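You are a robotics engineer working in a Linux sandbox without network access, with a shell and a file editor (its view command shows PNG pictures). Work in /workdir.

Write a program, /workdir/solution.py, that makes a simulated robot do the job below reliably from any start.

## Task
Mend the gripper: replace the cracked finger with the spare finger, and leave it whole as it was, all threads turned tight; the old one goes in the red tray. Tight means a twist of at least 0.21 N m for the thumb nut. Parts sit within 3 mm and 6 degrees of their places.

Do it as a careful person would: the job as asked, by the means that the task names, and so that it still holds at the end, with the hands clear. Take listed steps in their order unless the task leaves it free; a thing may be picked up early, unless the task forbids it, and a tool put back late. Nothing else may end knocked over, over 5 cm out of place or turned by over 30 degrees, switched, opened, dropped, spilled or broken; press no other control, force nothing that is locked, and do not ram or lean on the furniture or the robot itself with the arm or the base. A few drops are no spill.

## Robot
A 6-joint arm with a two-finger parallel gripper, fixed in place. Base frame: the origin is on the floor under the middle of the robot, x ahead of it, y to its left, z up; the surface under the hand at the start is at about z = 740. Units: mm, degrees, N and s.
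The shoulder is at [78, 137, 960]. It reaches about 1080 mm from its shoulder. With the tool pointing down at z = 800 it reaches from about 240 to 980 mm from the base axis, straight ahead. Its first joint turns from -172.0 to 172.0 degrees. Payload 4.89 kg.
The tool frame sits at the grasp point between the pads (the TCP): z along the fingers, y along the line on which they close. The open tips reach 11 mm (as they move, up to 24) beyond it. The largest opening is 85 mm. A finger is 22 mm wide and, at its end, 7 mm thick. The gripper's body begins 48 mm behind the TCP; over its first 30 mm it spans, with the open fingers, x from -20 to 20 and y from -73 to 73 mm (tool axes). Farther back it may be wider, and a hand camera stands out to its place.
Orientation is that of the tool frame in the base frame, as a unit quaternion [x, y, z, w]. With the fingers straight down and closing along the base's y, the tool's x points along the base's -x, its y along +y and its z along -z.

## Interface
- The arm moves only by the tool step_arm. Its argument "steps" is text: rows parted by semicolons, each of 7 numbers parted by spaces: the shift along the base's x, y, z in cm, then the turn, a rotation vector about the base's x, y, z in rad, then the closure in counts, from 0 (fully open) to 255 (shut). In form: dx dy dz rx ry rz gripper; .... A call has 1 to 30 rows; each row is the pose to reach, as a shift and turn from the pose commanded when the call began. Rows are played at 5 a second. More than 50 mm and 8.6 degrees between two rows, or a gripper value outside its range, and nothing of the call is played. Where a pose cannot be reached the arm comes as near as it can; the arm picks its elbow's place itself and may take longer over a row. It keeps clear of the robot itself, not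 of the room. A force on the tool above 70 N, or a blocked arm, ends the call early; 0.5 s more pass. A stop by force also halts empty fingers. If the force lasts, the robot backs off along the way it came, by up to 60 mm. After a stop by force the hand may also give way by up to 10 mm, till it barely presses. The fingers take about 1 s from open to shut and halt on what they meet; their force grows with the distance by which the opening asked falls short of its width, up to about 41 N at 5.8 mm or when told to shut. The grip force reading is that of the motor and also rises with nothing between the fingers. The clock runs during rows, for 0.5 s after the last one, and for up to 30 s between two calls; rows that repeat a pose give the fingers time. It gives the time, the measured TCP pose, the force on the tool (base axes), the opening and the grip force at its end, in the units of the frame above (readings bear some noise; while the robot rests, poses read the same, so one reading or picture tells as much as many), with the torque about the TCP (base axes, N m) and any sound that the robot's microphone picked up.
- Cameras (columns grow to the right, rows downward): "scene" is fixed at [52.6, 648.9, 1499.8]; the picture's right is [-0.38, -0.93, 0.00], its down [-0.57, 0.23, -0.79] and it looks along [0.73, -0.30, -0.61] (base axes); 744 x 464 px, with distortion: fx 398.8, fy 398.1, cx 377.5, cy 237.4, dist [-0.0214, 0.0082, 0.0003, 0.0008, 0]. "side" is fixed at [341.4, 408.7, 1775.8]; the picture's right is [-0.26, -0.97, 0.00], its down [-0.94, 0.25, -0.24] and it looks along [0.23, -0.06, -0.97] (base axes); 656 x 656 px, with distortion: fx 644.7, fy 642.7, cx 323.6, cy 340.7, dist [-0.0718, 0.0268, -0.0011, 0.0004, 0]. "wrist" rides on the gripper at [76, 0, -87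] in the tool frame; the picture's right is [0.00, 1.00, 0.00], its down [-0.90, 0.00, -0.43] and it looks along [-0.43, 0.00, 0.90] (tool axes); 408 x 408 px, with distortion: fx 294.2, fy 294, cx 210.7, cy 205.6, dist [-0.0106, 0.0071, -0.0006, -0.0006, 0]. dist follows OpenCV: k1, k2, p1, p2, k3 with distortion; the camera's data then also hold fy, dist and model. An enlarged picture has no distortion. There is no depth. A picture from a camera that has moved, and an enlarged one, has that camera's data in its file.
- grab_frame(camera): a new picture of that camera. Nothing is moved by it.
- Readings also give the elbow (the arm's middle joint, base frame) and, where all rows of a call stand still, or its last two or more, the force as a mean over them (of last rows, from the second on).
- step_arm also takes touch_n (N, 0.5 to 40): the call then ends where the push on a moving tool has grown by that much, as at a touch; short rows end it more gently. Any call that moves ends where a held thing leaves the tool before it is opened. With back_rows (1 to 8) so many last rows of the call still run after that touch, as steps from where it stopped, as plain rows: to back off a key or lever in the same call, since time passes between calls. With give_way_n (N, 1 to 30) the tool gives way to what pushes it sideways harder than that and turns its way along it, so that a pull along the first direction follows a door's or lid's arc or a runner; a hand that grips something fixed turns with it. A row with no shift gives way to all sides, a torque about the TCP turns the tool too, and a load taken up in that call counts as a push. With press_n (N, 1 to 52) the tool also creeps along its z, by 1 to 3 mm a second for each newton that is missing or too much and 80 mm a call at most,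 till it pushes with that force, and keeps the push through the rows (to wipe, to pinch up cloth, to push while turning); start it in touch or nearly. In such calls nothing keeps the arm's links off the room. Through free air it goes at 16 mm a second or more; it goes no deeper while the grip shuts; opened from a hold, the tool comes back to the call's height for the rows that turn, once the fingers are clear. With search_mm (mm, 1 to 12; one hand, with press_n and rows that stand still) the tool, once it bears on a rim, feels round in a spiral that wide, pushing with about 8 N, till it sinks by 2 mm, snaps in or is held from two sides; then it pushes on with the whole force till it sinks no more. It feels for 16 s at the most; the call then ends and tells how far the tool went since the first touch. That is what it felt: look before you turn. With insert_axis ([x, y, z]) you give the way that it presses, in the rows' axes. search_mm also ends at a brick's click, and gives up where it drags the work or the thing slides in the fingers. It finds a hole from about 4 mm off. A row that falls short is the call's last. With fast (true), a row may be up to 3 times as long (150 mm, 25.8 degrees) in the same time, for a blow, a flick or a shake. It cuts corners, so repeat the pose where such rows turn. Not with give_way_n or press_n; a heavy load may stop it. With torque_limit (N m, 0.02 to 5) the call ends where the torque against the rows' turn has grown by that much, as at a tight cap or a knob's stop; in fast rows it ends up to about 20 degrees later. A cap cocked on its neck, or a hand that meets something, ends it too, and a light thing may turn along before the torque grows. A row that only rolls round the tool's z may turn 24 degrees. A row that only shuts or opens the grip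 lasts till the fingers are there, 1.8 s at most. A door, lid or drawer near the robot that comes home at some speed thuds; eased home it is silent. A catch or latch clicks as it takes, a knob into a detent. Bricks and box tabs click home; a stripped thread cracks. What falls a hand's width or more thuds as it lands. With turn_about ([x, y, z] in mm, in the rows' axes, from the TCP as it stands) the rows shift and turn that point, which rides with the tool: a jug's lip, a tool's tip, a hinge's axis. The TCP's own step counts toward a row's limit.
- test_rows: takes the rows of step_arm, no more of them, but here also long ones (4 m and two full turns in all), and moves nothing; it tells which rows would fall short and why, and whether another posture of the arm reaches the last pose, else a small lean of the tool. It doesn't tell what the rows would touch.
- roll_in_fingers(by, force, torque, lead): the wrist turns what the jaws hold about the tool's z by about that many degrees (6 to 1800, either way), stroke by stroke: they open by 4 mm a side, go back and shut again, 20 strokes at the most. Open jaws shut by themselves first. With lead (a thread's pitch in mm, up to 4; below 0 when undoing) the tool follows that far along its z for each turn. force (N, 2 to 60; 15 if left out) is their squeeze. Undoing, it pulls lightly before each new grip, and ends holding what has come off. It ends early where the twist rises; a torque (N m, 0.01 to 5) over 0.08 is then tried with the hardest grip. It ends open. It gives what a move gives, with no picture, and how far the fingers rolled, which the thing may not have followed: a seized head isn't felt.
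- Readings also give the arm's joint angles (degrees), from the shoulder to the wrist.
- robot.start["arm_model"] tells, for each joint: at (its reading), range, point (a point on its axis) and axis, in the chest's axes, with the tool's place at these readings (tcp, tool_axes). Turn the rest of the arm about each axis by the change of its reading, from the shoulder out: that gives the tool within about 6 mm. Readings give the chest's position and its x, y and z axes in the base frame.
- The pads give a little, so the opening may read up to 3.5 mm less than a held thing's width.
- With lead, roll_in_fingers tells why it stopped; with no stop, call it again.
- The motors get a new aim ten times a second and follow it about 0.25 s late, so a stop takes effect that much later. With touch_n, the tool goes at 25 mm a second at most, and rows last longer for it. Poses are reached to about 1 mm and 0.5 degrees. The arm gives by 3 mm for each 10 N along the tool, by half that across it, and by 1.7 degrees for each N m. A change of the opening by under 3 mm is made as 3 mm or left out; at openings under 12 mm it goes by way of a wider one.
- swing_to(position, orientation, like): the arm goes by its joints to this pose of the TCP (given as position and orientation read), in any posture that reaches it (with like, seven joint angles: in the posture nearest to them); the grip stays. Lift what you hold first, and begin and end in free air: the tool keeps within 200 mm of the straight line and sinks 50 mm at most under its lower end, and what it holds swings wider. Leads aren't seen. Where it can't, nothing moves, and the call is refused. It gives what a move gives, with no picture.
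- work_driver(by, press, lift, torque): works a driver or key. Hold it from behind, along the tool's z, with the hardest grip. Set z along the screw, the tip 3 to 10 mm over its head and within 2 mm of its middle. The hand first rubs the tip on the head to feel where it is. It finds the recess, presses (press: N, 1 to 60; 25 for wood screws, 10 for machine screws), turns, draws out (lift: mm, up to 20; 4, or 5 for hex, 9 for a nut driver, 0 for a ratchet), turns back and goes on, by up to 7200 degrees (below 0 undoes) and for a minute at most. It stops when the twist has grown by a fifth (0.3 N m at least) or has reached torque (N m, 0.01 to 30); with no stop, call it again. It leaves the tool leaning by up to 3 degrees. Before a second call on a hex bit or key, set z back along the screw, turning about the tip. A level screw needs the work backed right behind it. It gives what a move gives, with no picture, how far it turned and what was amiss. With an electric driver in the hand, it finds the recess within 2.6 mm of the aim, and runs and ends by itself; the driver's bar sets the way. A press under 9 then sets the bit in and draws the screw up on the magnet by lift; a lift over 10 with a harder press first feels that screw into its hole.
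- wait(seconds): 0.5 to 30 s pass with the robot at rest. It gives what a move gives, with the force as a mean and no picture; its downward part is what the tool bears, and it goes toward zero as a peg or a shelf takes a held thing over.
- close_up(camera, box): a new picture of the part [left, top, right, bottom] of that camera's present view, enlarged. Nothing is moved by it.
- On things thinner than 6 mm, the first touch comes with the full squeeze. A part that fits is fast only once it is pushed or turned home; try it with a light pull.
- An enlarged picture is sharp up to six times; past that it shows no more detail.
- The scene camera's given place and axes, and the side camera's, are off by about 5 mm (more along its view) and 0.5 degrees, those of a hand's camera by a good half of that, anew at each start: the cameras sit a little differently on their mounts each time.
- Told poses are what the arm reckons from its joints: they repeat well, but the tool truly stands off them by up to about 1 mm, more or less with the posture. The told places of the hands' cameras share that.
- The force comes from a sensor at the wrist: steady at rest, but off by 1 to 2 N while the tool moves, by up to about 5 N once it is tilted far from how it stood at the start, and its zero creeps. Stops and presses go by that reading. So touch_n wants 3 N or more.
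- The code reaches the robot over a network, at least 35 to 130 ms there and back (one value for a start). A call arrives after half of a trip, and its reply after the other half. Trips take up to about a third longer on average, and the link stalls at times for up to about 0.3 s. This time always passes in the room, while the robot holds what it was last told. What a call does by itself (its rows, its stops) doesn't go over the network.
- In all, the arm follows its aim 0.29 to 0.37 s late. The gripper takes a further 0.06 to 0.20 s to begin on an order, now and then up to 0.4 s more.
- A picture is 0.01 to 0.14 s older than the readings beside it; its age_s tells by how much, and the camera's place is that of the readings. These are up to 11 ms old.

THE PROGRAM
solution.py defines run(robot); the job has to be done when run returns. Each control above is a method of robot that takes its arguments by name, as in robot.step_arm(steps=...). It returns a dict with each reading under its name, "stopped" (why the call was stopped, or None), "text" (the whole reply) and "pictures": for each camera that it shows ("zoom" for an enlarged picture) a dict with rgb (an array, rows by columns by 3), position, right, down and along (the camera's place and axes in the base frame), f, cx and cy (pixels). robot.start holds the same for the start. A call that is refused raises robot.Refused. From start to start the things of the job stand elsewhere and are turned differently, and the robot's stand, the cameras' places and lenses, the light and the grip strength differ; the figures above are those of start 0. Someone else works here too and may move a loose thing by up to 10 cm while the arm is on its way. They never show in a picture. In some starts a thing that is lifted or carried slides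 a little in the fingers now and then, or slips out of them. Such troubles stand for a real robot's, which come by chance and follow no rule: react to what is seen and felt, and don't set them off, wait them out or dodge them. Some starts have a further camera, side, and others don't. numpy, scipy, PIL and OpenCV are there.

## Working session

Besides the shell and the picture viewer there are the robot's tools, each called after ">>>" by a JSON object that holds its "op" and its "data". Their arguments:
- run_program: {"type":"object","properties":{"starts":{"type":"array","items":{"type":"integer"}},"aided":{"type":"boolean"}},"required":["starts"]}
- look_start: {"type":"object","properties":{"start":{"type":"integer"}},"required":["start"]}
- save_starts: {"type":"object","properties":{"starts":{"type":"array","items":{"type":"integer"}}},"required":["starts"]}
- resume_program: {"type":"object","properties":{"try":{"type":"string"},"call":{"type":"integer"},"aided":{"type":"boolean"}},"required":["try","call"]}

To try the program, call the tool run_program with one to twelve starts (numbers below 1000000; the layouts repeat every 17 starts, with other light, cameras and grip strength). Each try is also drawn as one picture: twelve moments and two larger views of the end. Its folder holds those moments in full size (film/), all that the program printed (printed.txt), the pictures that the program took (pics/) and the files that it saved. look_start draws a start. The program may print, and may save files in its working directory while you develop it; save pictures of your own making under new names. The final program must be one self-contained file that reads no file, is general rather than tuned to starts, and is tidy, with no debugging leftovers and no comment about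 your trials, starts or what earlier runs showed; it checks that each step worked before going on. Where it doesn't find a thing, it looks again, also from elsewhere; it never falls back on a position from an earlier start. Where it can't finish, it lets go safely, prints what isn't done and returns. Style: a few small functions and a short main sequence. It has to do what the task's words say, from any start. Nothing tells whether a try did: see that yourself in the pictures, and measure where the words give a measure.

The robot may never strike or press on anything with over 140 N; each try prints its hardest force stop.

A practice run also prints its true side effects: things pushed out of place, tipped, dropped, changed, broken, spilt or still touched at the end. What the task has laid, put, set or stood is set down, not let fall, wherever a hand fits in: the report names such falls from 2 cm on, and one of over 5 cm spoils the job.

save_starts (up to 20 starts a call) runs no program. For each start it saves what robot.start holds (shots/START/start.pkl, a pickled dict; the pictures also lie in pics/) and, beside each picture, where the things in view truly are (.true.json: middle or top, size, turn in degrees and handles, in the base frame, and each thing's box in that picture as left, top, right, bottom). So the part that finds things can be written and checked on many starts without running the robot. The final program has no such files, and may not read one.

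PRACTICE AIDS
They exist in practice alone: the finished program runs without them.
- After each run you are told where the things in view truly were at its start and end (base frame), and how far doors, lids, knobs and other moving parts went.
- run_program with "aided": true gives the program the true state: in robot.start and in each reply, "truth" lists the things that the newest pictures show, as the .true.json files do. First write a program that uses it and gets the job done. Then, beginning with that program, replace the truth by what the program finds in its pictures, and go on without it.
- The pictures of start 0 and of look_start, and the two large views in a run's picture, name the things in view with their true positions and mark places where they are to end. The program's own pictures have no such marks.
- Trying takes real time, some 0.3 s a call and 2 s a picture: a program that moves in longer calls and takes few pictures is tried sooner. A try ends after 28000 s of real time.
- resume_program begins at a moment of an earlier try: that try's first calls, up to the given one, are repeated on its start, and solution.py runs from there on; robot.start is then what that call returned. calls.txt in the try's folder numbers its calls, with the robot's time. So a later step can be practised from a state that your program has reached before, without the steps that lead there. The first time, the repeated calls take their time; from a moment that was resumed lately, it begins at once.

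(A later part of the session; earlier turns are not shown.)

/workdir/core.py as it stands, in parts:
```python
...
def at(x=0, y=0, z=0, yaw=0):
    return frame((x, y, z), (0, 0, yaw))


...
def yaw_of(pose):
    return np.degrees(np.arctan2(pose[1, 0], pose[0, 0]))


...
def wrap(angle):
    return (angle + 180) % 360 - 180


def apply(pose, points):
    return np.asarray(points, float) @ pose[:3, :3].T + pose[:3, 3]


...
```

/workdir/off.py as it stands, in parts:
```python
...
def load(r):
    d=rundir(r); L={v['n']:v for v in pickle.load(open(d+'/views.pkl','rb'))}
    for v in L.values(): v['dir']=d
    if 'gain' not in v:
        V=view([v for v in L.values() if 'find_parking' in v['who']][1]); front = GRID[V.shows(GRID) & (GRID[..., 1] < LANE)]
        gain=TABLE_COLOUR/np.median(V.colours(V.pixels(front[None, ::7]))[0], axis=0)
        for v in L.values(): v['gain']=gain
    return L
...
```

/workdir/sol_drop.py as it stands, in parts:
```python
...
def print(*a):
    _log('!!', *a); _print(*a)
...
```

```bash
cd /workdir && cat src/d_job.py
```

```text
# ---------------------------------------------------------------- finding the way round the bench

def above(pose, height):
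    """The tool pointing down at that height over a pose, closing along its y."""
    return pose @ at(z=height) @ DOWN


def find_rail(hand):
    """Find the rail, work in its frame from now on, and return the cracked finger's place along it."""
    def swing(place, yaw):
        start, end = (complex(*(point[:2] - hand.shoulder[:2])) for point in (hand.aim[:3, 3], place))
        arc = [start * (end / start) ** share for share in np.linspace(0, 1, 2 + int(3 * abs(np.angle(end / start))))]
        stops = [at(*(hand.shoulder[:2] + (z.real, z.imag)), 350, np.angle(z, deg=True)) @ DOWN for z in arc[1:-1]]
        hand.move(at(z=max(350 - hand.aim[2, 3], 0)) @ hand.aim, *stops,
                  *[hand.within_reach(at(*place[:2], 350, yaw) @ DOWN)] * 2)

    def as_told(picture):
        return View(picture, inv(hand.origin) @ camera_of(picture))

    views = [as_told(picture) for picture in hand.robot.start["pictures"].values()]
    for bearing in (0, 40, -40, 80, -80, 120, -120, None):
        score, rail, slot = max((spot_rail(view, hand.shoulder) for view in views), key=lambda found: found[0])
        for _ in range(2):
            if score > 2.8:
                swing(apply(rail, (0, -50, 0)), yaw_of(rail) + 90)
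                view = hand.look()
                score, rail, slot = spot_rail(view, hand.shoulder)
                if score > 4.1:
                    hand.work_in(rail)
                    return slot
        if bearing is not None:
            swing(apply(at(yaw=bearing), (560, 0, 0)), bearing)
            views = [hand.look(), as_told(hand.robot.grab_frame(camera="scene")["pictures"]["scene"])]
    raise Trouble("the gripper's rail was not found")


def calibrate(hand):
    """Look at both nuts from several sides to fix the rail's frame and the camera's seat on the hand."""
    views, rail, mount = [hand.look()], np.eye(4), np.eye(4)
    rail, _ = fit(BOTH_NUTS, brass, at(z=NUT_SEAT), views, (5, 5, 0, 0, 0, 2), reaches=(10, 7, 5, 3))
    for stud, yaw, height in ((1, 90, 140), (1, 0, 85), (1, 180, 85), (0, 180, 85), (0, 0, 85), (0, 90, 140)):
        nut = rail @ at(STUDS[stud], yaw=yaw)
        hand.travel(above(nut, height))
        views.append(hand.look(point=apply(nut, (0, 0, 12))))
        rail, mount = fit(BOTH_NUTS, brass, rail, views, (4, 4, 0, 0, 0, 1), (2, 2, 2, 0.3, 0.3, 0.3))
    for view in views:
        view.camera = view.camera @ mount
    if np.median([view.agreement(BOTH_NUTS, brass, rail) for view in views]) < 0.6:
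        raise Trouble("the thumb nuts could not be measured")
    hand.mount = hand.mount @ mount
    hand.work_in(rail @ at(z=-NUT_SEAT))


def survey(hand, x, y, part=None):
    """A wide view of the table round that place, with the hand on the side of the rail's middle."""
    yaw = 90 if abs(x) < 100 else 180 * (x > 0)
    hand.travel(at(x, min(y, 50), 270, yaw) @ at(-30) @ DOWN)
    return hand.look(part)


def vantages(near):
    """Places from which to search the table, the nearest first."""
    places = [(x, y) for x in (-270, 0, 270) for y in (0, -220)]
    return [near[:2]] + sorted(places, key=lambda place: norm(place - near[:2]))


def balance_white(hand):
    view = survey(hand, 0, -200)
    front = GRID[view.shows(GRID) & (GRID[..., 1] < LANE)]
    hand.gain = TABLE_COLOUR / np.median(view.colours(view.pixels(front[None, ::7]))[0], axis=0)


def find_parking(hand):
    """Choose a free place on the table for each part."""
    plans = [cv2.medianBlur(survey(hand, x, -200).plan(bare, 0).astype(np.uint8), 5) for x in (0, -160, 160)]
    room = np.max(plans, axis=0) & (GRID[..., 1] < LANE)
    for part, size, wish in ((PLATE, (450, 100), (0, -260)), (SPARE, (80, 80), (0, -150)),
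                             (NUTS[0], (80, 80), (-110, -120)), (NUTS[1], (80, 80), (110, -120))):
        kernel = np.ones((size[1] // 2, size[0] // 2), np.uint8)
        free = GRID[cv2.erode(room, kernel, borderValue=0) > 0]
        if not len(free):
            raise Trouble("there is no room on the table to put the parts down")
        place = free[norm(free[:, :2] - wish, axis=1).argmin()]
        room &= (abs(GRID - place)[..., :2] > np.divide(size, 2) - 15).any(-1)
        hand.parking[part] = at(*place, hand.facing)
    hand.parking[CRACKED] = hand.parking[SPARE]


# ---------------------------------------------------------------- finding the parts

def close_look(hand, part, pose):
    return hand.look(part, None if part is PLATE else apply(pose, (0, 0, part.middle)))


def inspect(hand, part, guesses):
    """Look at a part from three sides. Returns its pose, or None if it isn't near any of the guesses."""
    x, y, _ = apply(guesses[0], (0, 0, part.middle))
    views = []
    for yaw in (180 - hand.facing, 90, hand.facing):
        hand.travel(above(at(x, min(y, 50), 0, yaw), CLEAR))
        views.append(close_look(hand, part, guesses[0]))
    return best_fit(part, guesses, views, (8, 8, 8, 5, 5, 10))


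def resting(part, place, pitch, spin):
    """The pose of the part when it lies at that place, tipped over by the pitch."""
    pose = pitched(-pitch) @ at(z=-part.middle, yaw=spin)
    return place @ at(z=-part.shape.bottom(pose)) @ pose


def search(hand, part, near):
    """Look all over the table and the rail for a part, however it lies."""
    least, most = (6000, 30000) if part is PLATE else (250, 4000)
    hand.move(85)
    for x, y in vantages(near):
        view = survey(hand, x, y, part)
        for level, zone in ((0, True), (PLATE_SEAT, (abs(GRID[..., :2]) < (230, 45)).all(-1))):
            patches = blobs(view.plan(part.tone, level) & zone, least, most)
            for patch in sorted(patches, key=lambda patch: norm(patch.mean(0) - near)):
                outline = view.seen_at(patch + (0, 0, level), level + part.middle * 0.8)[:, :2]
                middle, (length, width), yaw = cv2.minAreaRect(outline.astype(np.float32))
                place = at(*middle, level, yaw + 90 * (width > length))
                tries = ([at(x) for x in (0, -22, 22, -44, 44, -66, 66)] if part is PLATE
                         else [at(yaw=turn) for turn in range(0, 360, 45)])
                pose = inspect(hand, part, [resting(part, place @ one, *rest) for rest in part.rests for one in tries])
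                if pose is not None:
                    return pose
    raise Trouble(f"the {part.name} was not found")


def locate(hand, part):
    """The part's pose. One that is not held in place by the rail is looked at anew."""
    pose = hand.places.pop(part, None)
    if pose is None:
        return search(hand, part, hand.pose[:3, 3])
    if pose[2, 3] > FINGER_SEAT - 5:
        return pose
    tool, width = grip_on(part, pose, grip_frames(hand, part, pose)[0])
    hand.move(width + 18)
    hand.travel(at(z=70) @ tool)
    seen = best_fit(part, [pose], [close_look(hand, part, pose)], (6, 6, 1, 0, 0, 10))
    return search(hand, part, pose[:3, 3]) if seen is None else seen


def find_tray(hand):
    """The outline of the red tray, and the view that shows it."""
    for x, y in vantages(np.array([-230, 0])):
        view = survey(hand, x, y, CRACKED)
        patches = blobs(view.plan(red, 20), 6000, 20000)
        if patches:
            return cv2.convexHull(max(patches, key=len)[:, :2].astype(np.float32)), view
    raise Trouble("the red tray was not found")


def ease(hand, part, tool, points):
    """How much room the points on the tool have at that pose, less what counts against the arm's posture."""
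    room = (hand.surroundings(part) + LEAFLET).distance(apply(tool, points)).min()
    roll, swing = hand.posture(tool)[1], wrap(yaw_of(tool @ DOWN) - hand.facing)
    return min(room, 14) - abs(swing) / 100 - 100 * (abs(roll) > 165)


def tray_place(hand, rim):
    """Where the cracked finger can stand in the red tray, clear of the tray's rim and with room for the hand."""
    held = inv(above(at(), 38))
    points = np.vstack([hand_shape(32).points[::3], apply(held, CRACKED.shape.points[::8])])
    margins = {tuple(spot): cv2.pointPolygonTest(rim, tuple(spot), True) for spot in GRID[::3, ::3, :2].reshape(-1, 2)}
    least = min(max(margins.values()) - 1, 32)

    def merit(pose):
        tool = at(z=-40) @ hand.within_reach(at(z=40) @ pose @ inv(held))
        return ease(hand, CRACKED, tool, points) + min(margins[tuple(pose[:2, 3])], 46) - tilt_of(tool @ DOWN) / 2

    return max((at(*spot, TRAY_FLOOR, yaw) for spot, margin in margins.items() if margin > least
                for yaw in range(0, 360, 30)), key=merit)


# ---------------------------------------------------------------- handling the parts

def level_frame(hand, part, pose):
    """A level frame at the middle of a fallen part, whose top points against the frame's x."""
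    yaw = np.degrees(np.arctan2(-pose[1, 2], -pose[0, 2])) if tilt_of(pose) < 160 else hand.facing
    return at(*apply(pose, (0, 0, part.middle)), yaw)


def off_the_floor(tool, width, floor):
    return at(z=max(floor + 3 - hand_shape(width).bottom(tool), 0)) @ tool


def grip_on(part, pose, grip_frame, lean=0):
    """The tool's pose to grip the part along that frame's y, and the part's width between the pads."""
    tool = above(grip_frame @ pitched(lean), 11)
    points = apply(inv(tool) @ pose, part.shape.points)
    width = np.ptp(points[(abs(points[:, 0]) < 11) & (points[:, 2] < 23), 1])
    return off_the_floor(tool, width, part.shape.bottom(pose)), width


def grip_frames(hand, part, pose):
    """The frames in which the part can be gripped from above, the easiest first."""
    def merit(grip_frame):
        tool, width = grip_on(part, pose, grip_frame)
        return ease(hand, part, tool, hand_shape(width + 18).points)

    if tilt_of(pose) < UPRIGHT:
        frames = [pose @ at(z=part.middle, yaw=spin) for spin in range(0, 360, 60 if part in NUTS else 180)]
    else:
        frames = [level_frame(hand, part, pose) @ at(yaw=spin) for spin in (0, 180, 90, 270)]
    merits = [merit(grip_frame) + 5 * (tilt_of(pose) >= UPRIGHT and k < 2) for k, grip_frame in enumerate(frames)]
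    return [frames[k] for k in np.argsort(merits)[::-1] if merits[k] > min(0, max(merits) - 1)]


def grasp(hand, part, pose, tool, width):
    """Come down over the part at that pose and close on it."""
    hover = at(z=np.ptp(apply(pose, part.shape.points)[:, 2]) + 6) @ tool
    hand.move(width + 18)
    hand.travel(hover)
    hand.align(hand.within_reach(hover))
    hand.move(hand.within_reach(tool), step=5, touch_n=8)
    if hand.pose[2, 3] < tool[2, 3] + 3:
        hand.move(width - 10, hand.aim)
        if abs(hand.reading["gripper_width"] - width) < 3.5:
            hand.part, hand.held, hand.misses = part, inv(hand.aim) @ pose, 0
            return
    hand.misses += 1
    release(hand, width + 18)
    raise Setback(f"the {part.name} could not be gripped")


def release(hand, opening):
    hand.move(opening, hand.aim, at(z=45) @ hand.aim, step=15)


def lower(hand, goal, force):
    """Lower the held part toward the goal till it touches. Returns how far short it stops."""
    tool = hand.within_reach(goal @ inv(hand.held))
    hand.align(at(z=hand.aim[2, 3] - tool[2, 3]) @ tool)
    if hand.holding:
        hand.move(at(z=-8) @ tool, step=2.5, touch_n=force)
    if not hand.holding:
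        raise Setback(f"the {hand.part.name} slipped out of the fingers")
    return hand.pose[2, 3] - tool[2, 3]


def set_down(hand, goal):
    hand.carry(goal)
    lower(hand, goal, 5)
    release(hand, hand.reading["gripper_width"] + 18)
    if tilt_of(goal) < UPRIGHT:
        hand.places[hand.part] = goal


def turn_up(hand, part, pose, grip_frame):
    """Bring a fallen part a step nearer to upright: first to a free place and into line, then a quarter turn up."""
    place, lying = hand.parking[SPARE], level_frame(hand, part, pose)
    offset = inv(place) @ lying
    ready = norm(offset[:2, 3]) < 35 and abs(yaw_of(offset)) < 25
    grip_frame, lean, turn = (lying, -30, min(tilt_of(pose), 90)) if ready else (grip_frame, 0, 0)
    goal = place @ pitched(turn) @ inv(grip_frame) @ pose
    goal = at(z=-part.shape.bottom(goal)) @ goal
    tool, width = grip_on(part, pose, grip_frame, lean)
    grasp(hand, part, pose, pose @ inv(goal) @ off_the_floor(goal @ inv(pose) @ tool, width, 0), width)
    set_down(hand, goal)
    hand.places.pop(part, None)


def allow_for_slide(hand):
    """See whether the held part has slid in the fingers, and if so by how much."""
    part, tool = hand.part, hand.pose
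    guesses = [tool @ at(x, 0, z) @ hand.held for x, z in ((0, 0), (0, 5), (0, 10), (-7, 0), (7, 0))]
    pose = best_fit(part, guesses, [close_look(hand, part, guesses[0])], (2.5, 0.6, 2.5, 0.5, 0.5, 0.5))
    if pose is not None and norm(pose[:3, 3] - guesses[0][:3, 3]) > 3:
        hand.held = inv(tool) @ pose


def insert(hand, seat, force):
    """Put the held part into a seat that fits it closely."""
    for offset in ((0, 0), (1.2, 0), (-1.2, 0), (0, 1), (0, -1)):
        hand.carry(seat)
        if hand.part is not SPARE:          # the jaws hide too much of a finger
            allow_for_slide(hand)
        if lower(hand, seat @ at(*offset), force) < 3.5:
            return
    raise Setback(f"the {hand.part.name} does not go into its place")


def is_seated(hand, part):
    pose = inspect(hand, part, [hand.seats[part]])
    if pose is None:
        return False
    hand.places[part], miss = pose, inv(hand.seats[part]) @ pose
    return norm(miss[:2, 3]) < 2.6 and miss[2, 3] < 2 and norm(turn_of(miss)) < 5


# ---------------------------------------------------------------- the threads

def regrip(hand, axis, angle):
    """The stops to let go of the nut, turn the hand to that angle about its axis and grip again."""
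    here = yaw_of(inv(axis) @ hand.aim @ DOWN)
    return 40, above(axis @ at(yaw=here), 0), *[above(axis @ at(yaw=angle), 0)] * 2, 19


def unscrew(hand, nut, pose):
    """Turn the nut at that pose off its stud and end up holding it."""
    grasp(hand, nut, pose, above(pose, NUT_HOLD), 29)
    for stroke in range(32):
        axis = pose @ at(z=NUT_HOLD + min(stroke * LEAD, NUT_SEAT + THREAD - pose[2, 3]))
        end = above(axis @ at(yaw=SWING), LEAD)
        whole = hand.move(*regrip(hand, axis, -SWING), end, at(z=3) @ end)
        if whole and not hand.holding:
            raise Setback(f"the {nut.name} slipped out of the fingers")
        if hand.pose[2, 3] > end[2, 3] + 2 and hand.move(at(z=15) @ end, step=4, touch_n=8) and hand.holding:
            return
    release(hand, 40)
    raise Trouble(f"the {nut.name} does not come off")


def tighten(hand, axis):
    """Turn the nut on by one stroke at most, in small steps. Returns whether that made it tight."""
    hand.move(40, hand.aim)
    slack = hand.twist
    hand.move(*regrip(hand, axis, SWING))
    for angle in range(SWING - 4, -SWING, -4):
        hand.move(*[above(axis @ at(yaw=angle), 0)] * 2)
        if hand.twist > slack + TIGHT:
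            return True
    return False


def run_down(hand, seat):
    """Run the held nut, which rests on the stud's tip, down its thread. Returns whether it got tight."""
    hand.move(seat @ at(z=THREAD - 1, yaw=-SWING) @ inv(hand.held), turn_step=8)
    for stroke in range(32):
        axis = seat @ at(z=NUT_HOLD + max(THREAD - stroke * LEAD, 0))
        hand.move(*regrip(hand, axis, SWING))
        if not hand.holding:
            return False
        free = hand.move(above(axis @ at(yaw=-SWING), -1), turn_step=23 if stroke < 15 else 8, torque_limit=0.12)
        if not free and tighten(hand, axis):
            return True
    return False


# ---------------------------------------------------------------- the steps of the job

def get_ready(hand):
    """Find the gripper, the spare finger and room to work."""
    slot = find_rail(hand)
    calibrate(hand)
    hand.places = {nut: at(x, 0, NUT_SEAT, hand.facing) for nut, x in zip(NUTS, STUDS)}
    hand.places.update({PLATE: at(0, 0, PLATE_SEAT, hand.facing), CRACKED: at(slot, 0, FINGER_SEAT, hand.facing)})
    hand.seats = {**hand.places, SPARE: hand.places[CRACKED]}
    hand.places.update({SPARE._replace(name=f"finger at {x}"): at(x, 0, FINGER_SEAT) for x in SLOTS if x != slot})
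    balance_white(hand)
    find_parking(hand)
    hand.places[SPARE] = search(hand, SPARE, np.array([270, 0, 0]))


def fetch(hand, part):
    """Find a part, stand it up if it has fallen over, and take it; by another grip after each miss."""
    for _ in range(7):
        pose = locate(hand, part)
        for stud in STUDS * (part in NUTS):
            if norm(pose[:3, 3] - (stud, 0, NUT_SEAT + THREAD / 2)) < 7:
                return unscrew(hand, part, at(stud, 0, pose[2, 3], hand.facing))
        frames = grip_frames(hand, part, pose)
        grip_frame = frames[hand.misses % len(frames)]
        if tilt_of(pose) < UPRIGHT:
            pose = grip_frame @ at(z=-part.middle)
            return grasp(hand, part, pose, *grip_on(part, pose, grip_frame))
        turn_up(hand, part, pose, grip_frame)
    raise Trouble(f"the {part.name} does not stand up")


def take_off(hand, part):
    """Take a nut or the plate off the rail and put it down on the table."""
    fetch(hand, part)
    set_down(hand, hand.parking[part])


def discard(hand, part):
    """Put the cracked finger into the red tray."""
    for placed in (False, True):
        rim, view = find_tray(hand)
        for patch in blobs(view.plan(part.tone, 20), 400, 4000):
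            x, y, _ = patch.mean(0)
            if cv2.pointPolygonTest(rim, (x, y), True) > 12:
                hand.places.setdefault(part, at(x, y, TRAY_FLOOR))
                return
        if not placed:
            goal = tray_place(hand, rim)
            fetch(hand, part)
            set_down(hand, goal)
    raise Setback(f"the {part.name} is not in the red tray")


def put_on(hand, part):
    """Put the spare finger or the plate into its seat on the rail."""
    fetch(hand, part)
    insert(hand, hand.seats[part], 9)
    release(hand, hand.reading["gripper_width"] + 18)
    if not is_seated(hand, part):
        raise Setback(f"the {part.name} does not sit in its place")


def screw_on(hand, nut):
    """Put a nut on its stud and turn it tight."""
    fetch(hand, nut)
    insert(hand, hand.seats[nut] @ at(z=THREAD), 5)
    tight = run_down(hand, hand.seats[nut])
    release(hand, 40)
    if not (is_seated(hand, nut) and tight):
        raise Setback(f"the {nut.name} is not tight on its seat")


def put_down(hand):
    if hand.holding:
        set_down(hand, hand.parking[hand.part])


def insist(hand, step, part):
    """Do a step. After a setback, put down what is held and try again."""
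    for _ in range(6):
        try:
            put_down(hand)
            return step(hand, part)
        except Setback as setback:
            print(f"Setback: {setback}.")
    raise Trouble("it went wrong too often")


def run(robot):
    hand = Hand(robot)
    steps = [(take_off, NUTS[0]), (take_off, NUTS[1]), (take_off, PLATE), (discard, CRACKED),
             (put_on, SPARE), (put_on, PLATE), (screw_on, NUTS[0]), (screw_on, NUTS[1])]
    try:
        get_ready(hand)
        while steps:
            insist(hand, *steps[0])
            del steps[0]
        print("The gripper is mended.")
    except (Trouble, robot.Refused) as trouble:
        undone = ", ".join(f"{step.__name__.replace('_', ' ')} the {part.name}" for step, part in steps)
        print(f"Stopped: {trouble}. Not done: {undone}.")
    with suppress(Trouble, robot.Refused):
        put_down(hand)
        hand.move(hand.within_reach(at(z=max(250 - hand.aim[2, 3], 0)) @ hand.aim))
```

```bash
cd /workdir && cat lg.sh; ls runs | tail -30; ./lg.sh runs/017_start1 170 | head -70
```

```text
#!/bin/sh
# short story of a run
grep -E '^(##|!!|    fit|>> (turn_up|grasp|lower)|<< (lower|grasp))|STOP stopped.*(left|force above)|short|grasp/move r2  .*g[0-9][0-9]' runs/$1/log.txt | sed -E 's/ real [0-9]+//; s/\([0-9.]+s\) //; s/truth centre/T/; s/(left|right) thumb //g; s/keeper |spare |cracked //g; s/ F\[.*\] M\[[^]]*\]//; s/([0-9]\.[0-9])[0-9]+/\1/g; s/agree //; s/  +/ /g' | cut -c1-${2:-170}
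013_start3
013_start4
013_start5
013_start6
013_start7
013_start8
014_start0
014_start1
014_start3
014_start5
014_start6
014_start8
015_start10
015_start11
015_start2
015_start4
015_start7
015_start9
016_start7
017_start0
017_start1
017_start11
017_start12
017_start13
017_start14
017_start15
017_start16
017_start3
017_start4
018_start13grep: runs/runs/017_start1/log.txt: No such file or directory
```

```bash
cd /workdir && cat off.py; cat e8.py; cat sub.py; grep -h "left the tool" runs/01[2-7]_start*/log.txt | cut -c1-260; grep -l "left the tool" runs/01[0-7]_start*/log.txt
```

```text
from core import *
import pickle,sys,time,glob
np.set_printoptions(precision=2,suppress=True,linewidth=200)
PARTS={p.name:p for p in (*NUTS,PLATE,SPARE,CRACKED)}
def part_of(n): return PARTS.get(n,SPARE._replace(name=n))
def pp(T): return 'None' if T is None else '[%.2f %.2f %.2f | yaw %.2f zx %.2f zy %.2f]' % (*T[:3, 3], yaw_of(T), np.degrees(np.arcsin(T[0, 2])), np.degrees(np.arcsin(T[1, 2])))
def rundir(r): return glob.glob('runs/%03d_start%s'%(int(str(r).split(':')[0]),(str(r)+':*').split(':')[1]))[0]
def load(r):
    d=rundir(r); L={v['n']:v for v in pickle.load(open(d+'/views.pkl','rb'))}
    for v in L.values(): v['dir']=d
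    if 'gain' not in v:
        V=view([v for v in L.values() if 'find_parking' in v['who']][1]); front = GRID[V.shows(GRID) & (GRID[..., 1] < LANE)]
        gain=TABLE_COLOUR/np.median(V.colours(V.pixels(front[None, ::7]))[0], axis=0)
        for v in L.values(): v['gain']=gain
    return L
def view(v,mount=None,origin=None,part=None):
    pic=dict(v['pic'],rgb=cv2.imread(v['dir']+'/x_%03d.png'%v['n'])[:,:,::-1].copy())
    o=v['origin'] if origin is None else origin
    tool=inv(o)@v['origin']@v['tool']; B=Body(hand_shape(v['width']).planes[:-1]).placed(tool)
    if part: B=sum((part_of(n).shape.placed(q) for n,q in v['places'].items() if n!=part.name),B+FRAME+LEAFLET)
    V=View(pic,tool@(v['mount'] if mount is None else mount),B,v.get('gain',1)); V.rgb=pic['rgb']; V.tool=tool; return V
def fit_of(L,n):
    ks=list(L); i=ks.index(n)
    for j in range(3):
        if i+j<len(ks):
            for f in L[ks[i+j]].get('fits',[]):
                if f['views']>j: return f
def views_of(L,n,f):
    ks=list(L); i=ks.index(n); return [view(L[k],part=part_of(f['part'])) for k in ks[i+1-f['views']:i+1]]
def draw(V,part,pose,label='',size=612):
    k=size/V.rgb.shape[0]; im=cv2.resize(V.rgb[:,:,::-1],(size,size),interpolation=cv2.INTER_CUBIC)
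    if pose is not None:
        pts,found,_,ok=V.match(part.shape,part.tone,pose,3,True)
        for u in V.pixels(apply(pose,pts)): cv2.circle(im,tuple((((u+.5)*k-.5)*8).astype(int)),8,(0,0,255),-1,cv2.LINE_AA,3)
    cv2.putText(im,label,(5,18),0,0.55,(0,255,255),2); return im
def sheet(ims,cols,path='v/a.png'):
    ims=list(ims)
    while len(ims)%cols: ims.append(ims[0]*0)
    cv2.imwrite(path,np.vstack([np.hstack(ims[i:i+cols]) for i in range(0,len(ims),cols)]))
if __name__=='__main__':
    L=load(sys.argv[1]); size=int(sys.argv[2]); cols=int(sys.argv[3]); ims=[]
    for n in ([int(a) for a in sys.argv[4:]] or L):
        v=L[n]; f=fit_of(L,n); V=view(v,part=f and part_of(f['part']))
        ims.append(draw(V,f and PARTS[f['part']],f and (f['pose'] if f['pose'] is not None else f['guesses'][0]),'%d %s%s'%(n,v['who'].split('/')[-3],' FAIL' if f and f['pose'] is None else ''),size))
    sheet(ims,cols)
from off import *
# usage: e8.py size cols run:first:count ...   views after the given call, with the fit drawn
size,cols=int(sys.argv[1]),int(sys.argv[2]); ims=[]
for a in sys.argv[3:]:
    r,s,spec=a.split(':'); L=load(r+':'+s)
    for one in spec.split(','):
        first,count=map(int,(one+'+1').split('+')[:2])
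        for n in [k for k in L if k>=first][:count]:
            v=L[n]; f=fit_of(L,n); V=view(v,part=f and part_of(f['part']))
            ims.append(draw(V,f and PARTS[f['part']],f and f['pose'],'%s:%d%s'%(s,n,' FAIL' if f and f['pose'] is None else ''),size))
sheet(ims,cols)
def sub(path,*pairs):
    s=open(path).read()
    for a,b in pairs:
        assert s.count(a)==1,(path,s.count(a),a)
        s=s.replace(a,b)
    open(path,'w').write(s)
158 t429 carry/travel/move r14  [-0.91 -137.14 148.10 | yaw 0.07 zx -0.16 zy 0.32] F[-1.1, 0.1, 0.1] M[-0.03, -0.18, 0.01] w38.0 g0 STOP stopped in row 8: the held thing left the tool; the commanded pose is now the measured one ['heard: thud']
174 t443 carry/travel/move r13  [-168.33 -75.94 151.40 | yaw -179.53 zx 0.08 zy 0.08] F[0.1, 0.1, 0.6] M[-0.03, 0.02, 0.03] w18.2 g0 STOP stopped in row 8: the held thing left the tool; the commanded pose is now the measured one ['heard: thud']
171 t504 insert/carry/move r24  [-0.66 -178.00 55.60 | yaw -0.65 zx -0.16 zy 0.16] F[-1.3, -0.2, 0.1] M[0.02, -0.18, 0.0] w38.0 g0 STOP stopped in row 8: the held thing left the tool; the commanded pose is now the measured one 
93 t324 set_down/carry/move r19  [172.84 -74.07 77.60 | yaw -128.12 zx -0.36 zy 0.00] F[0.4, 0.2, 0.2] M[0.0, 0.05, 0.01] w18.9 g0 STOP stopped in row 11: the held thing left the tool; the commanded pose is now the measured one 
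142 t453 insert/carry/move r4  [65.48 0.25 110.80 | yaw -179.88 zx -0.00 zy 0.16] F[0.3, -0.3, -0.2] M[0.01, 0.03, 0.01] w0.0 g0 STOP stopped in row 4: the held thing left the tool; the commanded pose is now the measured one 
142 t453 insert/carry/move r4  [65.48 0.25 110.80 | yaw -179.88 zx -0.00 zy 0.16] F[0.3, -0.3, -0.2] M[0.01, 0.03, 0.01] w0.0 g0 STOP stopped in row 4: the held thing left the tool; the commanded pose is now the measured one 
291 t764 insert/carry/move r25  [0.32 -201.07 51.90 | yaw -179.85 zx 0.32 zy 0.32] F[0.3, 0.5, 1.8] M[-0.09, 0.03, -0.01] w36.7 g0 STOP stopped in row 6: the held thing left the tool; the commanded pose is now the measured one 
160 t472 set_down/carry/move r26  [0.45 -69.97 114.70 | yaw -179.67 zx -0.16 zy 0.32] F[0.5, 0.4, 0.4] M[-0.01, 0.07, 0.01] w37.2 g0 STOP stopped in row 11: the held thing left the tool; the commanded pose is now the measured one 
runs/012_start1/log.txt
runs/012_start3/log.txt
runs/014_start1/log.txt
runs/015_start11/log.txt
runs/015_start7/log.txt
runs/016_start7/log.txt
runs/017_start14/log.txt
runs/017_start15/log.txt
```

```bash
cd /workdir && ./lg.sh 017_start1 170 | head -48; echo; ./lg.sh 017_start15 170 | sed -n '1,200p' | grep -n -B3 -A14 "left the tool"
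```

```text
 fit finger [334.8 40.8 4.1 | yaw 11.9 zx -0.0 zy 0.0] tilt 0 [0.9 0.7 0.7] T [335.1 40.8 32. ] yaw 12 tilt 0 z [ 4. 60.]
>> grasp ['nut', '[-178.0 0.0 66.0 | yaw 0.0 zx 0.0 zy 0.0]', '[-178.0 0.0 93.0 | yaw 180.0 zx 0.0 zy 0.0]', '']
41 t82 unscrew/grasp/move r2 [-178.3 -0.0 92.7 | yaw -0.4 zx -0.0 zy -0.1] w30.0 g45 
<< grasp [0.0 0.0 27.0 | yaw 0.0 zx -0.0 zy 0.0]
## DROP nut [-144.0 -95.0 28.0 | yaw 28.0 zx -0.0 zy -0.0]
!! Setback: the nut did not get to its place.
 fit nut [-160.4 -96.8 13.8 | yaw -112.8 zx -56.1 zy 33.8] tilt 90 [0.7 0.8 0.7] T [-167.8 -92.1 14. ] yaw 56 tilt 90 z [-6. 33.]
>> turn_up ['nut', '[-160.4 -96.8 13.8 | yaw -112.8 zx -56.1 zy 33.8]', '[-170.4 -90.2 13.9 | yaw 56.1 zx 0.0 zy 0.0]']
>> grasp ['nut', '[-160.4 -96.8 13.8 | yaw -112.8 zx -56.1 zy 33.8]', '[-170.4 -90.2 26.0 | yaw -123.8 zx -0.0 zy -0.0]', '']
80 t238 turn_up/grasp/move r2 [-170.3 -90.2 28.1 | yaw 56.1 zx -0.1 zy 0.1] w20.8 g44 
<< grasp [-0.0 -12.0 12.1 | yaw 168.9 zx -0.0 zy -89.9]
>> lower ['[0.0 -162.0 14.7 | yaw -168.9 zx -0.0 zy 89.9]', '']
<< lower 26.5
 fit nut [153.3 -117.7 0.4 | yaw 47.0 zx -0.1 zy -0.1] tilt 0 [0.9 0.8 0.8] T [ 153.1 -118.1 9. ] yaw -128 tilt 0 z [ 0. 18.]
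>> grasp ['nut', '[153.3 -117.7 0.4 | yaw -12.9 zx -0.1 zy -0.1]', '[153.3 -117.8 26.8 | yaw 167.0 zx 0.1 zy 0.1]', '']
100 t282 fetch/grasp/move r2 [153.2 -118.3 27.3 | yaw -13.0 zx -0.0 zy -0.1] w27.5 g45 
<< grasp [0.0 -0.0 26.4 | yaw -0.0 zx 0.0 zy 0.0]
>> lower ['[-110.0 -120.0 0.0 | yaw 0.0 zx 0.0 zy 0.0]', '']
<< lower 23.3
>> grasp ['nut', '[178.0 0.0 66.0 | yaw 0.0 zx 0.0 zy 0.0]', '[178.0 0.0 93.0 | yaw 180.0 zx 0.0 zy 0.0]', '']
111 t305 unscrew/grasp/move r2 [178.1 0.0 93.2 | yaw -0.0 zx -0.0 zy 0.0] w30.0 g44 
<< grasp [0.0 0.0 27.0 | yaw 0.0 zx -0.0 zy 0.0]
## DROP nut [178.0 -0.0 109.0 | yaw 56.0 zx -0.0 zy -0.0]
!! Setback: the nut did not get to its place.
 fit nut None tilt -1 [0.2 0.1 0.1] T [-177.8 -167.1 14. ] yaw -141 tilt 90 z [-6. 33.]
 fit nut None tilt -1 [0.0 0.0 0.0] T [178.1 -0.1 82. ] yaw 79 tilt 0 z [73. 91.]
 fit nut None tilt -1 [0.0 0.1 0.0] T [178.1 -0.1 82. ] yaw 79 tilt 0 z [73. 91.]
 fit nut None tilt -1 [0.0 0.0 0.0] T [178.1 -0.1 82. ] yaw 79 tilt 0 z [73. 91.]
 fit nut None tilt -1 [0.0 0.1 0.0] T [178.1 -0.1 82. ] yaw 79 tilt 0 z [73. 91.]
 fit nut None tilt -1 [0.0 0.0 0.0] T [178.1 -0.1 82. ] yaw 79 tilt 0 z [73. 91.]
 fit nut None tilt -1 [0.1 0.0 0.1] T [178.1 -0.1 82. ] yaw 79 tilt 0 z [73. 91.]
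 fit nut None tilt -1 [0.2 0.0 0.2] T [178.1 -0.1 82. ] yaw 79 tilt 0 z [73. 91.]
 fit nut None tilt -1 [0.0 0.0 0.0] T [178.1 -0.1 82. ] yaw 79 tilt 0 z [73. 91.]
 fit nut None tilt -1 [0.0 0.0 0.0] T [178.1 -0.1 82. ] yaw 79 tilt 0 z [73. 91.]
 fit nut [-172.4 -173.7 14.1 | yaw 38.1 zx -39.2 zy 50.7] tilt 90 [0.8 0.7 0.7] T [-177.8 -167.1 14. ] yaw -141 tilt 90 z [-6. 33.]
>> turn_up ['nut', '[-172.4 -173.7 14.1 | yaw 38.1 zx -39.2 zy 50.7]', '[-180.0 -164.5 14.1 | yaw -50.7 zx 0.0 zy 0.0]']
>> grasp ['nut', '[-172.4 -173.7 14.1 | yaw 38.1 zx -39.2 zy 50.7]', '[-180.0 -164.5 25.7 | yaw 129.2 zx 0.0 zy 0.0]', '']
225 t645 turn_up/grasp/move r2 [-180.5 -164.3 26.0 | yaw -50.7 zx -0.0 zy 0.1] w27.5 g44 
<< grasp [-12.0 0.0 11.5 | yaw -88.8 zx -89.9 zy 0.0]
>> lower ['[12.0 -150.0 14.7 | yaw 88.8 zx -89.9 zy 0.0]', '']
<< lower 20.0
 fit nut [0.2 -150.1 20.6 | yaw 43.2 zx -57.4 zy 32.4] tilt 88 [0.7 0.8 0.7] T [ -6.8 -145.1 21. ] yaw 53 tilt 88 z [ 1. 40.]
>> turn_up ['nut', '[0.2 -150.1 20.6 | yaw 43.2 zx -57.4 zy 32.4]', '[-9.9 -143.7 20.9 | yaw -32.4 zx 0.0 zy 0.0]']
>> grasp ['nut', '[0.2 -150.1 20.6 | yaw 43.2 zx -57.4 zy 32.4]', '[-9.9 -143.7 32.4 | yaw 147.5 zx 0.0 zy 0.0]', '']
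245 t690 turn_up/grasp/move r2 [-9.1 -143.0 32.2 | yaw -32.1 zx -0.1 zy -0.0] w27.5 g43 
<< grasp [-11.9 0.0 11.8 | yaw -75.7 zx -88.2 zy 0.0]
>> lower ['[11.9 -150.0 14.5 | yaw 75.7 zx -88.2 zy -0.0]', '']
<< lower 18.8

30->> grasp ['plate', '[-0.0 0.3 61.3 | yaw -179.7 zx 0.0 zy 0.0]', '[-0.0 0.3 85.4 | yaw 0.2 zx -0.0 zy -0.0]', '']
31-159 t467 fetch/grasp/move r2 [0.0 -0.1 85.2 | yaw -179.6 zx -0.3 zy 0.3] w48.0 g43 
32-<< grasp [0.0 -0.0 24.0 | yaw -0.0 zx -0.0 zy -0.0]
33:160 t472 set_down/carry/move r26 [0.4 -69.9 114.7 | yaw -179.6 zx -0.1 zy 0.3] w37.2 g0 STOP stopped in row 11: the held thing left the tool; the commanded pose is now th
34-!! Setback: the plate did not get to its place.
35- fit plate None tilt -1 [0.1 0.3 0.0] T [ 8.0 -118.3 17. ] yaw -3 tilt 167 z [ 0. 35.]
36- fit plate None tilt -1 [0.4 0.2 0.4] T [ 8.0 -118.3 17. ] yaw -3 tilt 167 z [ 0. 35.]
37- fit plate None tilt -1 [0.1 0.1 0.0] T [ 8.0 -118.3 17. ] yaw -3 tilt 167 z [ 0. 35.]
38- fit plate None tilt -1 [0.0 0.0 0.0] T [ 8.0 -118.3 17. ] yaw -3 tilt 167 z [ 0. 35.]
39- fit plate None tilt -1 [0.2 0.0 0.2] T [ 8.0 -118.3 17. ] yaw -3 tilt 167 z [ 0. 35.]
40- fit plate None tilt -1 [0.1 0.3 0.2] T [ 8.0 -118.3 17. ] yaw -3 tilt 167 z [ 0. 35.]
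41-216 t593 inspect/travel/move r8 [279.7 -382.2 149.5 | yaw 11.7 zx -0.0 zy 0.1] w84.4 g0 ["out of reach, approached as far as the arm can: row 2 (row 2: the arm would meet
42-218 t594 inspect/travel/move r8 [279.7 -382.2 149.5 | yaw 11.7 zx -0.0 zy 0.1] w84.4 g0 ["out of reach, approached as far as the arm can: row 2 (row 2: the arm would meet
43- fit plate None tilt -1 [0.0 0.0 0.0] T [ 8.0 -118.3 17. ] yaw -3 tilt 167 z [ 0. 35.]
44-220 t601 survey/travel/move r21 [41.0 -314.5 199.6 | yaw -62.3 zx 0.2 zy 0.1] w84.4 g0 ['out of reach, approached as far as the arm can: row 12 (row 12: joint 6 at its en
45-221 t602 survey/travel/move r8 [41.2 -314.5 199.7 | yaw -62.3 zx 0.3 zy 0.1] w84.4 g0 ['out of reach, approached as far as the arm can: row 1 (row 1: joint 6 at its end (
46-!! Stopped: the plate was not found. Not done: take off the plate, discard the finger, put on the finger, put on the plate, screw on the nut, screw on the nut.
47-!! calls 223 sim 602.9
```

```bash
cd /workdir && cat > e9.py <<'E'
import json,glob,pickle,numpy as np
from core import *
np.set_printoptions(precision=0,suppress=True,linewidth=200)
for s in range(17):
    T={}
    for f in glob.glob(f'shots/{s}/pics/*.true.json'):
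        d=json.load(open(f)); d=d['things'] if isinstance(d,dict) else d
        for t in d: T[t['name']+str(np.round(t['centre'][:2],-1))]=t
    if s==0: print([(t['name'],t['size']) for t in T.values()])
    pl=[t for t in T.values() if 'plate' in t['name']][0]
    st=pickle.load(open(f'shots/{s}/start.pkl','rb')); sh=np.add(st["chest position"], st["arm_model"]["point"][0])
    R=at(*pl['centre'][:2],740,pl['yaw'])
    if apply(inv(R),sh)[1]>0: R=R@at(yaw=180)
    out=[f'{s} sh',apply(inv(R),sh),'base',apply(inv(R),(0,0,0))[:2]]
    for t in sorted(T.values(),key=lambda t:t['name']):
        if 'tray' in t['name']: out+=[t['name'][:5],apply(inv(R),t['centre'])[:2],'%.0f'%wrap(t['yaw']-yaw_of(R)),np.array(t['size'])]
    print(*out)
E
python e9.py; python e8.py 408 4 17:15:160+4 17:1:120+4
```

```text
Traceback (most recent call last):
  File "/workdir/e9.py", line 8, in <module>
    for t in d: T[t['name']+str(np.round(t['centre'][:2],-1))]=t
                                         ~^^^^^^^^^^
KeyError: 'centre'
```

```bash
cd /workdir && python -c "
import json,glob
f=glob.glob('shots/0/pics/*scene.true.json')[0]; d=json.load(open(f)); d=d['things'] if isinstance(d,dict) else d
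for t in d: print({k:v for k,v in t.items() if k!='box'})
" | cut -c1-220
```

```text
{'name': 'blue finger', 'centre': [640.0, 480.0, 820.0], 'size': [42.0, 26.0, 56.0], 'yaw': -90.0, 'tilt': 0, 'foot_top_z': [792.0, 848.0]}
{'name': 'blue finger', 'centre': [640.0, 415.0, 820.0], 'size': [42.0, 26.0, 56.0], 'yaw': -90.0, 'tilt': 0, 'foot_top_z': [792.0, 848.0]}
{'name': 'blue finger', 'centre': [640.0, 350.0, 820.0], 'size': [42.0, 26.0, 56.0], 'yaw': -90.0, 'tilt': 0, 'foot_top_z': [792.0, 848.0]}
{'name': 'spare finger', 'centre': [589.0, 42.0, 772.0], 'size': [42.0, 26.0, 56.0], 'yaw': -125.0, 'tilt': 0, 'foot_top_z': [744.0, 800.0]}
{'name': 'blue finger', 'centre': [640.0, 220.0, 820.0], 'size': [42.0, 26.0, 56.0], 'yaw': -90.0, 'tilt': 0, 'foot_top_z': [792.0, 848.0]}
{'name': 'keeper plate', 'centre': [640.0, 350.0, 809.0], 'size': [400.0, 48.0, 14.0], 'yaw': -90.0, 'tilt': 0, 'foot_top_z': [802.0, 816.0]}
{'name': 'thumb nut', 'centre': [640.0, 528.0, 815.0], 'size': [30.0, 30.0, 18.0], 'yaw': -90.0, 'tilt': 0, 'foot_top_z': [806.0, 824.0]}
{'name': 'thumb nut', 'centre': [640.0, 172.0, 815.0], 'size': [30.0, 30.0, 18.0], 'yaw': -90.0, 'tilt': 0, 'foot_top_z': [806.0, 824.0]}
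{'name': 'cracked finger', 'centre': [640.0, 285.0, 820.0], 'size': [42.0, 26.0, 56.0], 'yaw': -90.0, 'tilt': 0, 'foot_top_z': [792.0, 848.0]}
{'name': 'red tray', 'top': [636.0, 627.0, 744.0], 'size': [120.0, 100.0], 'yaw': -152.0}
{'name': 'green tray', 'centre': [589.0, 42.0, 750.0], 'size': [130.0, 110.0, 20.0], 'yaw': -125.0, 'tilt': 0, 'foot_top_z': [740.0, 760.0]}
```

View /workdir/v/a.png

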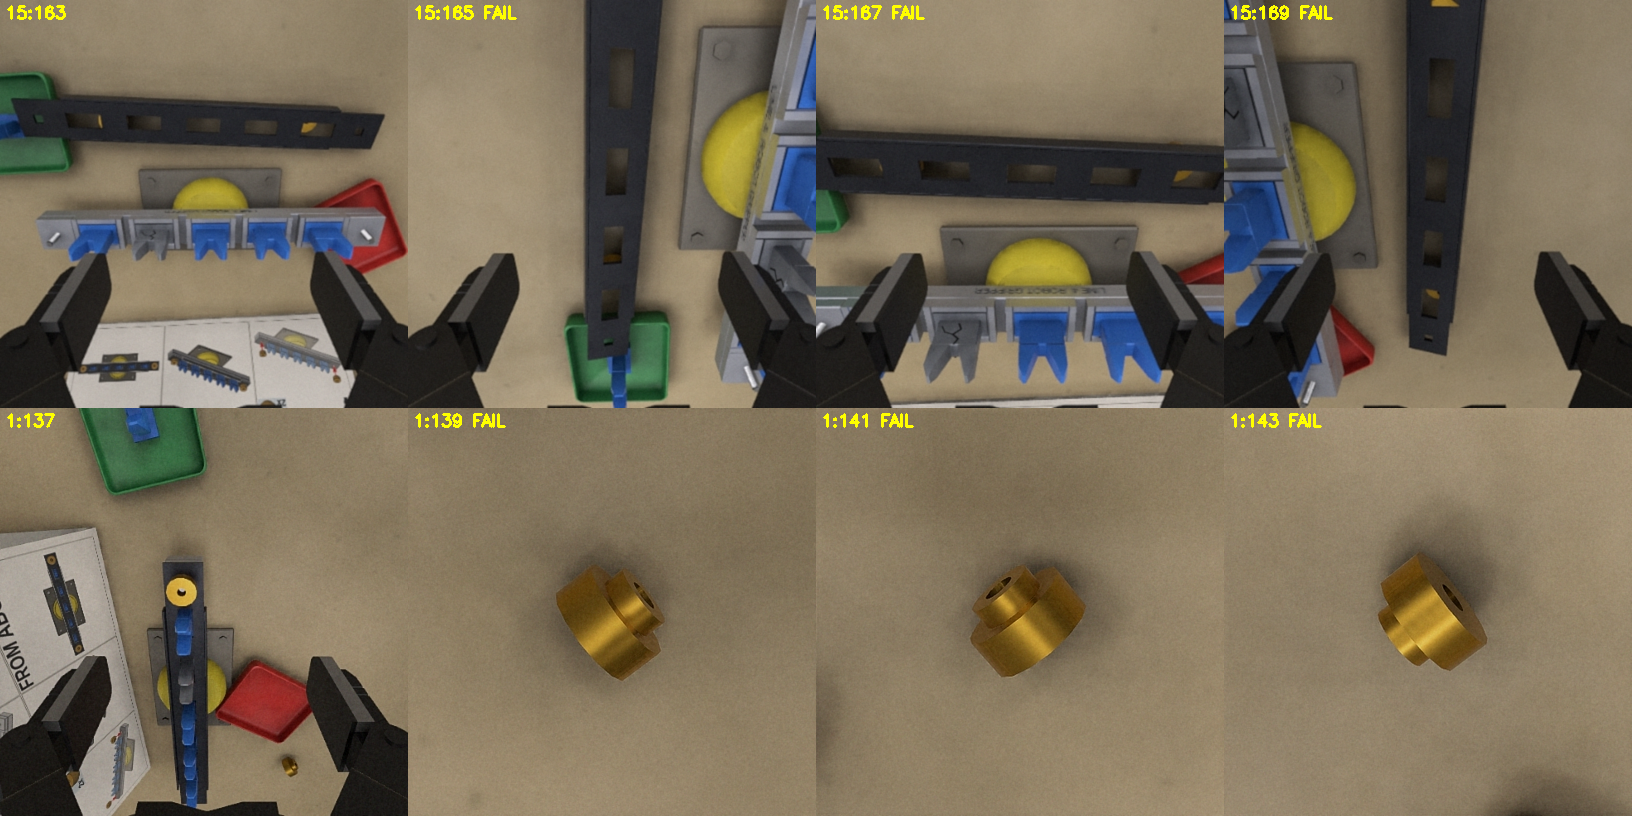

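```bash
cd /workdir && sed -i "s/for t in d: T\[/for t in d: t.setdefault('centre',t.get('top'))\n        for t in d: T[/" e9.py && python e9.py | cut -c1-200 | tail -17
```

```text
0 sh [ 350. -580.  220.] base [ 350. -640.] green [308. -51.] -35 [130. 110.  20.] red t [-277.   -4.] -62 [120. 100.]
1 sh [ -50. -680.  220.] base [ -50. -740.] red t [-209.  -24.] -124 [130. 110.  20.]
2 sh [ 300. -580.  220.] base [ 300. -640.] green [ 259. -102.] -21 [130. 110.  20.] red t [-247.   32.] -16 [120. 100.]
3 sh [ 450. -580.  220.] base [ 450. -640.] green [215. -71.] -8 [130. 110.  20.] red t [-272.  -30.] 177 [120. 100.]
4 sh [ 350. -580.  220.] base [ 350. -640.] red t [-193.  -95.] -176 [120. 100.]
5 sh [ 400. -680.  220.] base [ 400. -740.] green [287. -74.] 5 [130. 110.  20.] red t [-235.   25.] -114 [120. 100.]
6 sh [ 400. -580.  220.] base [ 400. -640.] red t [-256.   23.] 165 [120. 100.]
7 sh [ 450. -630.  220.] base [ 450. -690.] red t [-155. -103.] 52 [130. 110.  20.]
8 sh [  58. -847.  220.] base [ 100. -890.] red t [-211.   -4.] -162 [120. 100.]
9 sh [ 350. -680.  220.] base [ 350. -740.] green [ 305. -108.] 6 [130. 110.  20.] red t [-214.   12.] -146 [120. 100.]
10 sh [ 300. -630.  220.] base [ 300. -690.] green [293. -25.] -36 [130. 110.  20.] red t [-225.  -12.] 127 [120. 100.]
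11 sh [ 250. -580.  220.] base [ 250. -640.] green [308. 130.] 29 [130. 110.  20.] red t [-217.  -38.] 157 [130. 110.  20.]
12 sh [ 350. -680.  220.] base [ 350. -740.] green [225. -65.] 38 [130. 110.  20.] red t [-221.  -77.] 178 [120. 100.]
13 sh [ 190. -640.  220.] base [ 250. -640.] red t [-214.  -15.] -36 [120. 100.]
14 sh [ 250. -580.  220.] base [ 250. -640.] red t [-259.   42.] 70 [120. 100.]
15 sh [ 300. -580.  220.] base [ 300. -640.]
16 sh [ 300. -580.  220.] base [ 300. -640.] green [265. -98.] -26 [130. 110.  20.] red t [-220.   74.] -6 [120. 100.]
```

```bash
cd /workdir && ./lg.sh 017_start1 150 | sed -n '49,100p' | grep -v "nut None" | cut -c1-150 | tail -32; for s in 0 3 4 11 12 14 15 16; do echo "== $s"; ./lg.sh 017_start$s 400 | grep -A3 '^## DROP' | grep -E '^##|T \[' | sed -E 's/^ fit ([a-z]+) (None|\[)[^T]*T/   \2 T/; s/ zx.*\]$//' | uniq | cut -c1-90; done
```

```text
 fit nut [-19.6 -143.6 1.6 | yaw 3.1 zx -0.1 zy -3.2] tilt 3 [0.9 0.9 0.9 ] T [ -19.8 -145.1 16. ] yaw 125 tilt 177 z [ 6. 26.]
>> grasp ['nut', '[-19.6 -143.6 1.6 | yaw 3.1 zx -0.1 zy -3.2]', '[-19.6 -144.9 28.9 | yaw -176.8 zx 0.1 zy 3.2]', '']
!! Setback: the nut could not be gripped.
 fit nut [-20.3 -143.5 1.0 | yaw 6.7 zx -0.1 zy -3.2] tilt 3 [0.8 0.9 0.9] T [ -20.8 -145.1 16. ] yaw 124 tilt 177 z [ 6. 26.]
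>> grasp ['nut', '[-20.3 -143.5 1.0 | yaw -53.2 zx -0.1 zy -3.2]', '[-20.3 -144.8 28.1 | yaw 126.8 zx 0.1 zy 3.2]', '']
280 t761 fetch/grasp/move r2 [-20.0 -144.5 30.5 | yaw -53.4 zx -0.1 zy -3.3] w30.0 g43 
<< grasp [-0.1 -0.1 27.1 | yaw -0.0 zx 0.0 zy -0.0]
>> lower ['[110.0 -120.0 0.0 | yaw 0.0 zx 0.0 zy 0.0]', '']
<< lower -3.5
>> grasp ['plate', '[0.0 0.0 62.0 | yaw 0.0 zx 0.0 zy 0.0]', '[0.0 0.0 86.2 | yaw 180.0 zx 0.0 zy 0.0]', '']
291 t784 fetch/grasp/move r2 [-0.2 0.4 85.7 | yaw 0.3 zx 0.0 zy -0.1] w48.1 g42 
<< grasp [-0.0 0.0 24.2 | yaw -0.0 zx -0.0 zy 0.0]
## DROP plate [-0.0 -15.2 121.0 | yaw 0.0 zx 0.0 zy -0.0]
!! Setback: the plate did not get to its place.
 fit plate None tilt -1 [0.1 0.1 0.1] T [ -8.8 -85.1 34. ] yaw -2 tilt 177 z [25. 42.]
 fit plate None tilt -1 [0.1 0.1 0.2 ] T [ -8.8 -85.1 34. ] yaw -2 tilt 177 z [25. 42.]
 fit plate None tilt -1 [0.0 0.2 0.1] T [ -8.8 -85.1 34. ] yaw -2 tilt 177 z [25. 42.]
 fit plate None tilt -1 [0.1 0.1 0.1] T [ -8.8 -85.1 34. ] yaw -2 tilt 177 z [25. 42.]
 fit plate None tilt -1 [0.1 0.0 0.1] T [ -8.8 -85.1 34. ] yaw -2 tilt 177 z [25. 42.]
 fit plate None tilt -1 [0.1 0.1 0.0] T [ -8.8 -85.1 34. ] yaw -2 tilt 177 z [25. 42.]
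 fit plate None tilt -1 [0.0 0.0 0.0] T [ -8.8 -85.1 34. ] yaw -2 tilt 177 z [25. 42.]
 fit plate None tilt -1 [0.1 0.1 0.2] T [ -8.8 -85.1 34. ] yaw -2 tilt 177 z [25. 42.]
!! Stopped: the plate was not found. Not done: take off the plate, discard the finger, put on the finger, put on the plate, screw on the nut, screw on
!! calls 362 sim 941.0
== 0
## DROP nut [-178.0 -28.0 106.0 | yaw -124.0
   [ T [-189.9 -87.2 9. ] yaw -166 tilt 180 z [ 0. 18.]
## DROP nut [178.0 -56.0 85.0 | yaw -124.0
## DROP plate [-0.0 -15.2 121.0 | yaw 180.0
   [ T [-18.9 -92.2 7. ] yaw 0 tilt 0 z [ 0. 14.]
## DROP finger [-183.0 -70.0 28.0 | yaw 180.0
   [ T [-182.9 -68.2 28. ] yaw 0 tilt 0 z [ 0. 56.]
## DROP finger [216.5 -70.0 28.0 | yaw 158.1
## DROP plate [0.0 -183.4 31.0 | yaw 179.8
   [ T [ -0.9 -192.2 7. ] yaw 0 tilt 0 z [ 0. 14.]
== 3
## DROP nut [-178.0 -42.0 91.0 | yaw -124.0
   [ T [-238.8 -68.8 18. ] yaw 3 tilt 90 z [-2. 37.]
== 4
## DROP nut [-178.0 -42.0 91.0 | yaw -124.0
   None T [-150.1 -58.8 18. ] yaw -27 tilt 90 z [-2. 37.]
== 11
## DROP nut [-178.0 -14.0 109.0 | yaw -124.0
   [ T [-319.3 -65.5 14. ] yaw 79 tilt 90 z [-6. 33.]
== 12
## DROP nut [-178.0 -0.0 109.0 | yaw -124.0
   None T [-178.0 -0.1 82. ] yaw 73 tilt 0 z [73. 91.]
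== 14
## DROP nut [-178.0 -14.0 109.0 | yaw -124.0
   None T [178.4 -0.1 75. ] yaw -0 tilt 0 z [66. 84.]
## DROP nut [135.5 -101.2 28.0 | yaw -159.0
   [ T [ 137.4 -100.1 9. ] yaw 50 tilt 0 z [ 0. 18.]
## DROP plate [0.0 -0.0 121.0 | yaw 180.0
   [ T [ 0.4 -1.0 69. ] yaw -0 tilt 0 z [62. 76.]
## DROP finger [-154.3 -70.0 28.0 | yaw 180.0
   [ T [-141.5 -70.0 28. ] yaw -0 tilt 0 z [ 0. 56.]
## DROP finger [65.0 -14.0 73.0 | yaw 180.0
## DROP plate [0.0 -15.2 121.0 | yaw 179.9
   [ T [ 0.4 -247.0 7. ] yaw 1 tilt 0 z [ 0. 14.]
== 15
## DROP nut [-178.0 -14.0 109.0 | yaw -124.0
   [ T [-224.9 -205.3 9. ] yaw -168 tilt 180 z [ 0. 18.]
## DROP nut [118.5 -113.7 28.0 | yaw -173.0
## DROP plate [0.0 0.0 121.0 | yaw 180.0
== 16
## DROP nut [-178.0 -28.0 106.0 | yaw -124.0
   [ T [-193.0 -44.2 9. ] yaw 168 tilt 0 z [ 0. 18.]
## DROP nut [178.0 -14.0 109.0 | yaw -124.0
   None T [ 264.9 -127.8 18. ] yaw 32 tilt 90 z [-2. 37.]
   None T [-111.0 -120.1 9. ] yaw 113 tilt 0 z [ 0. 18.]
```

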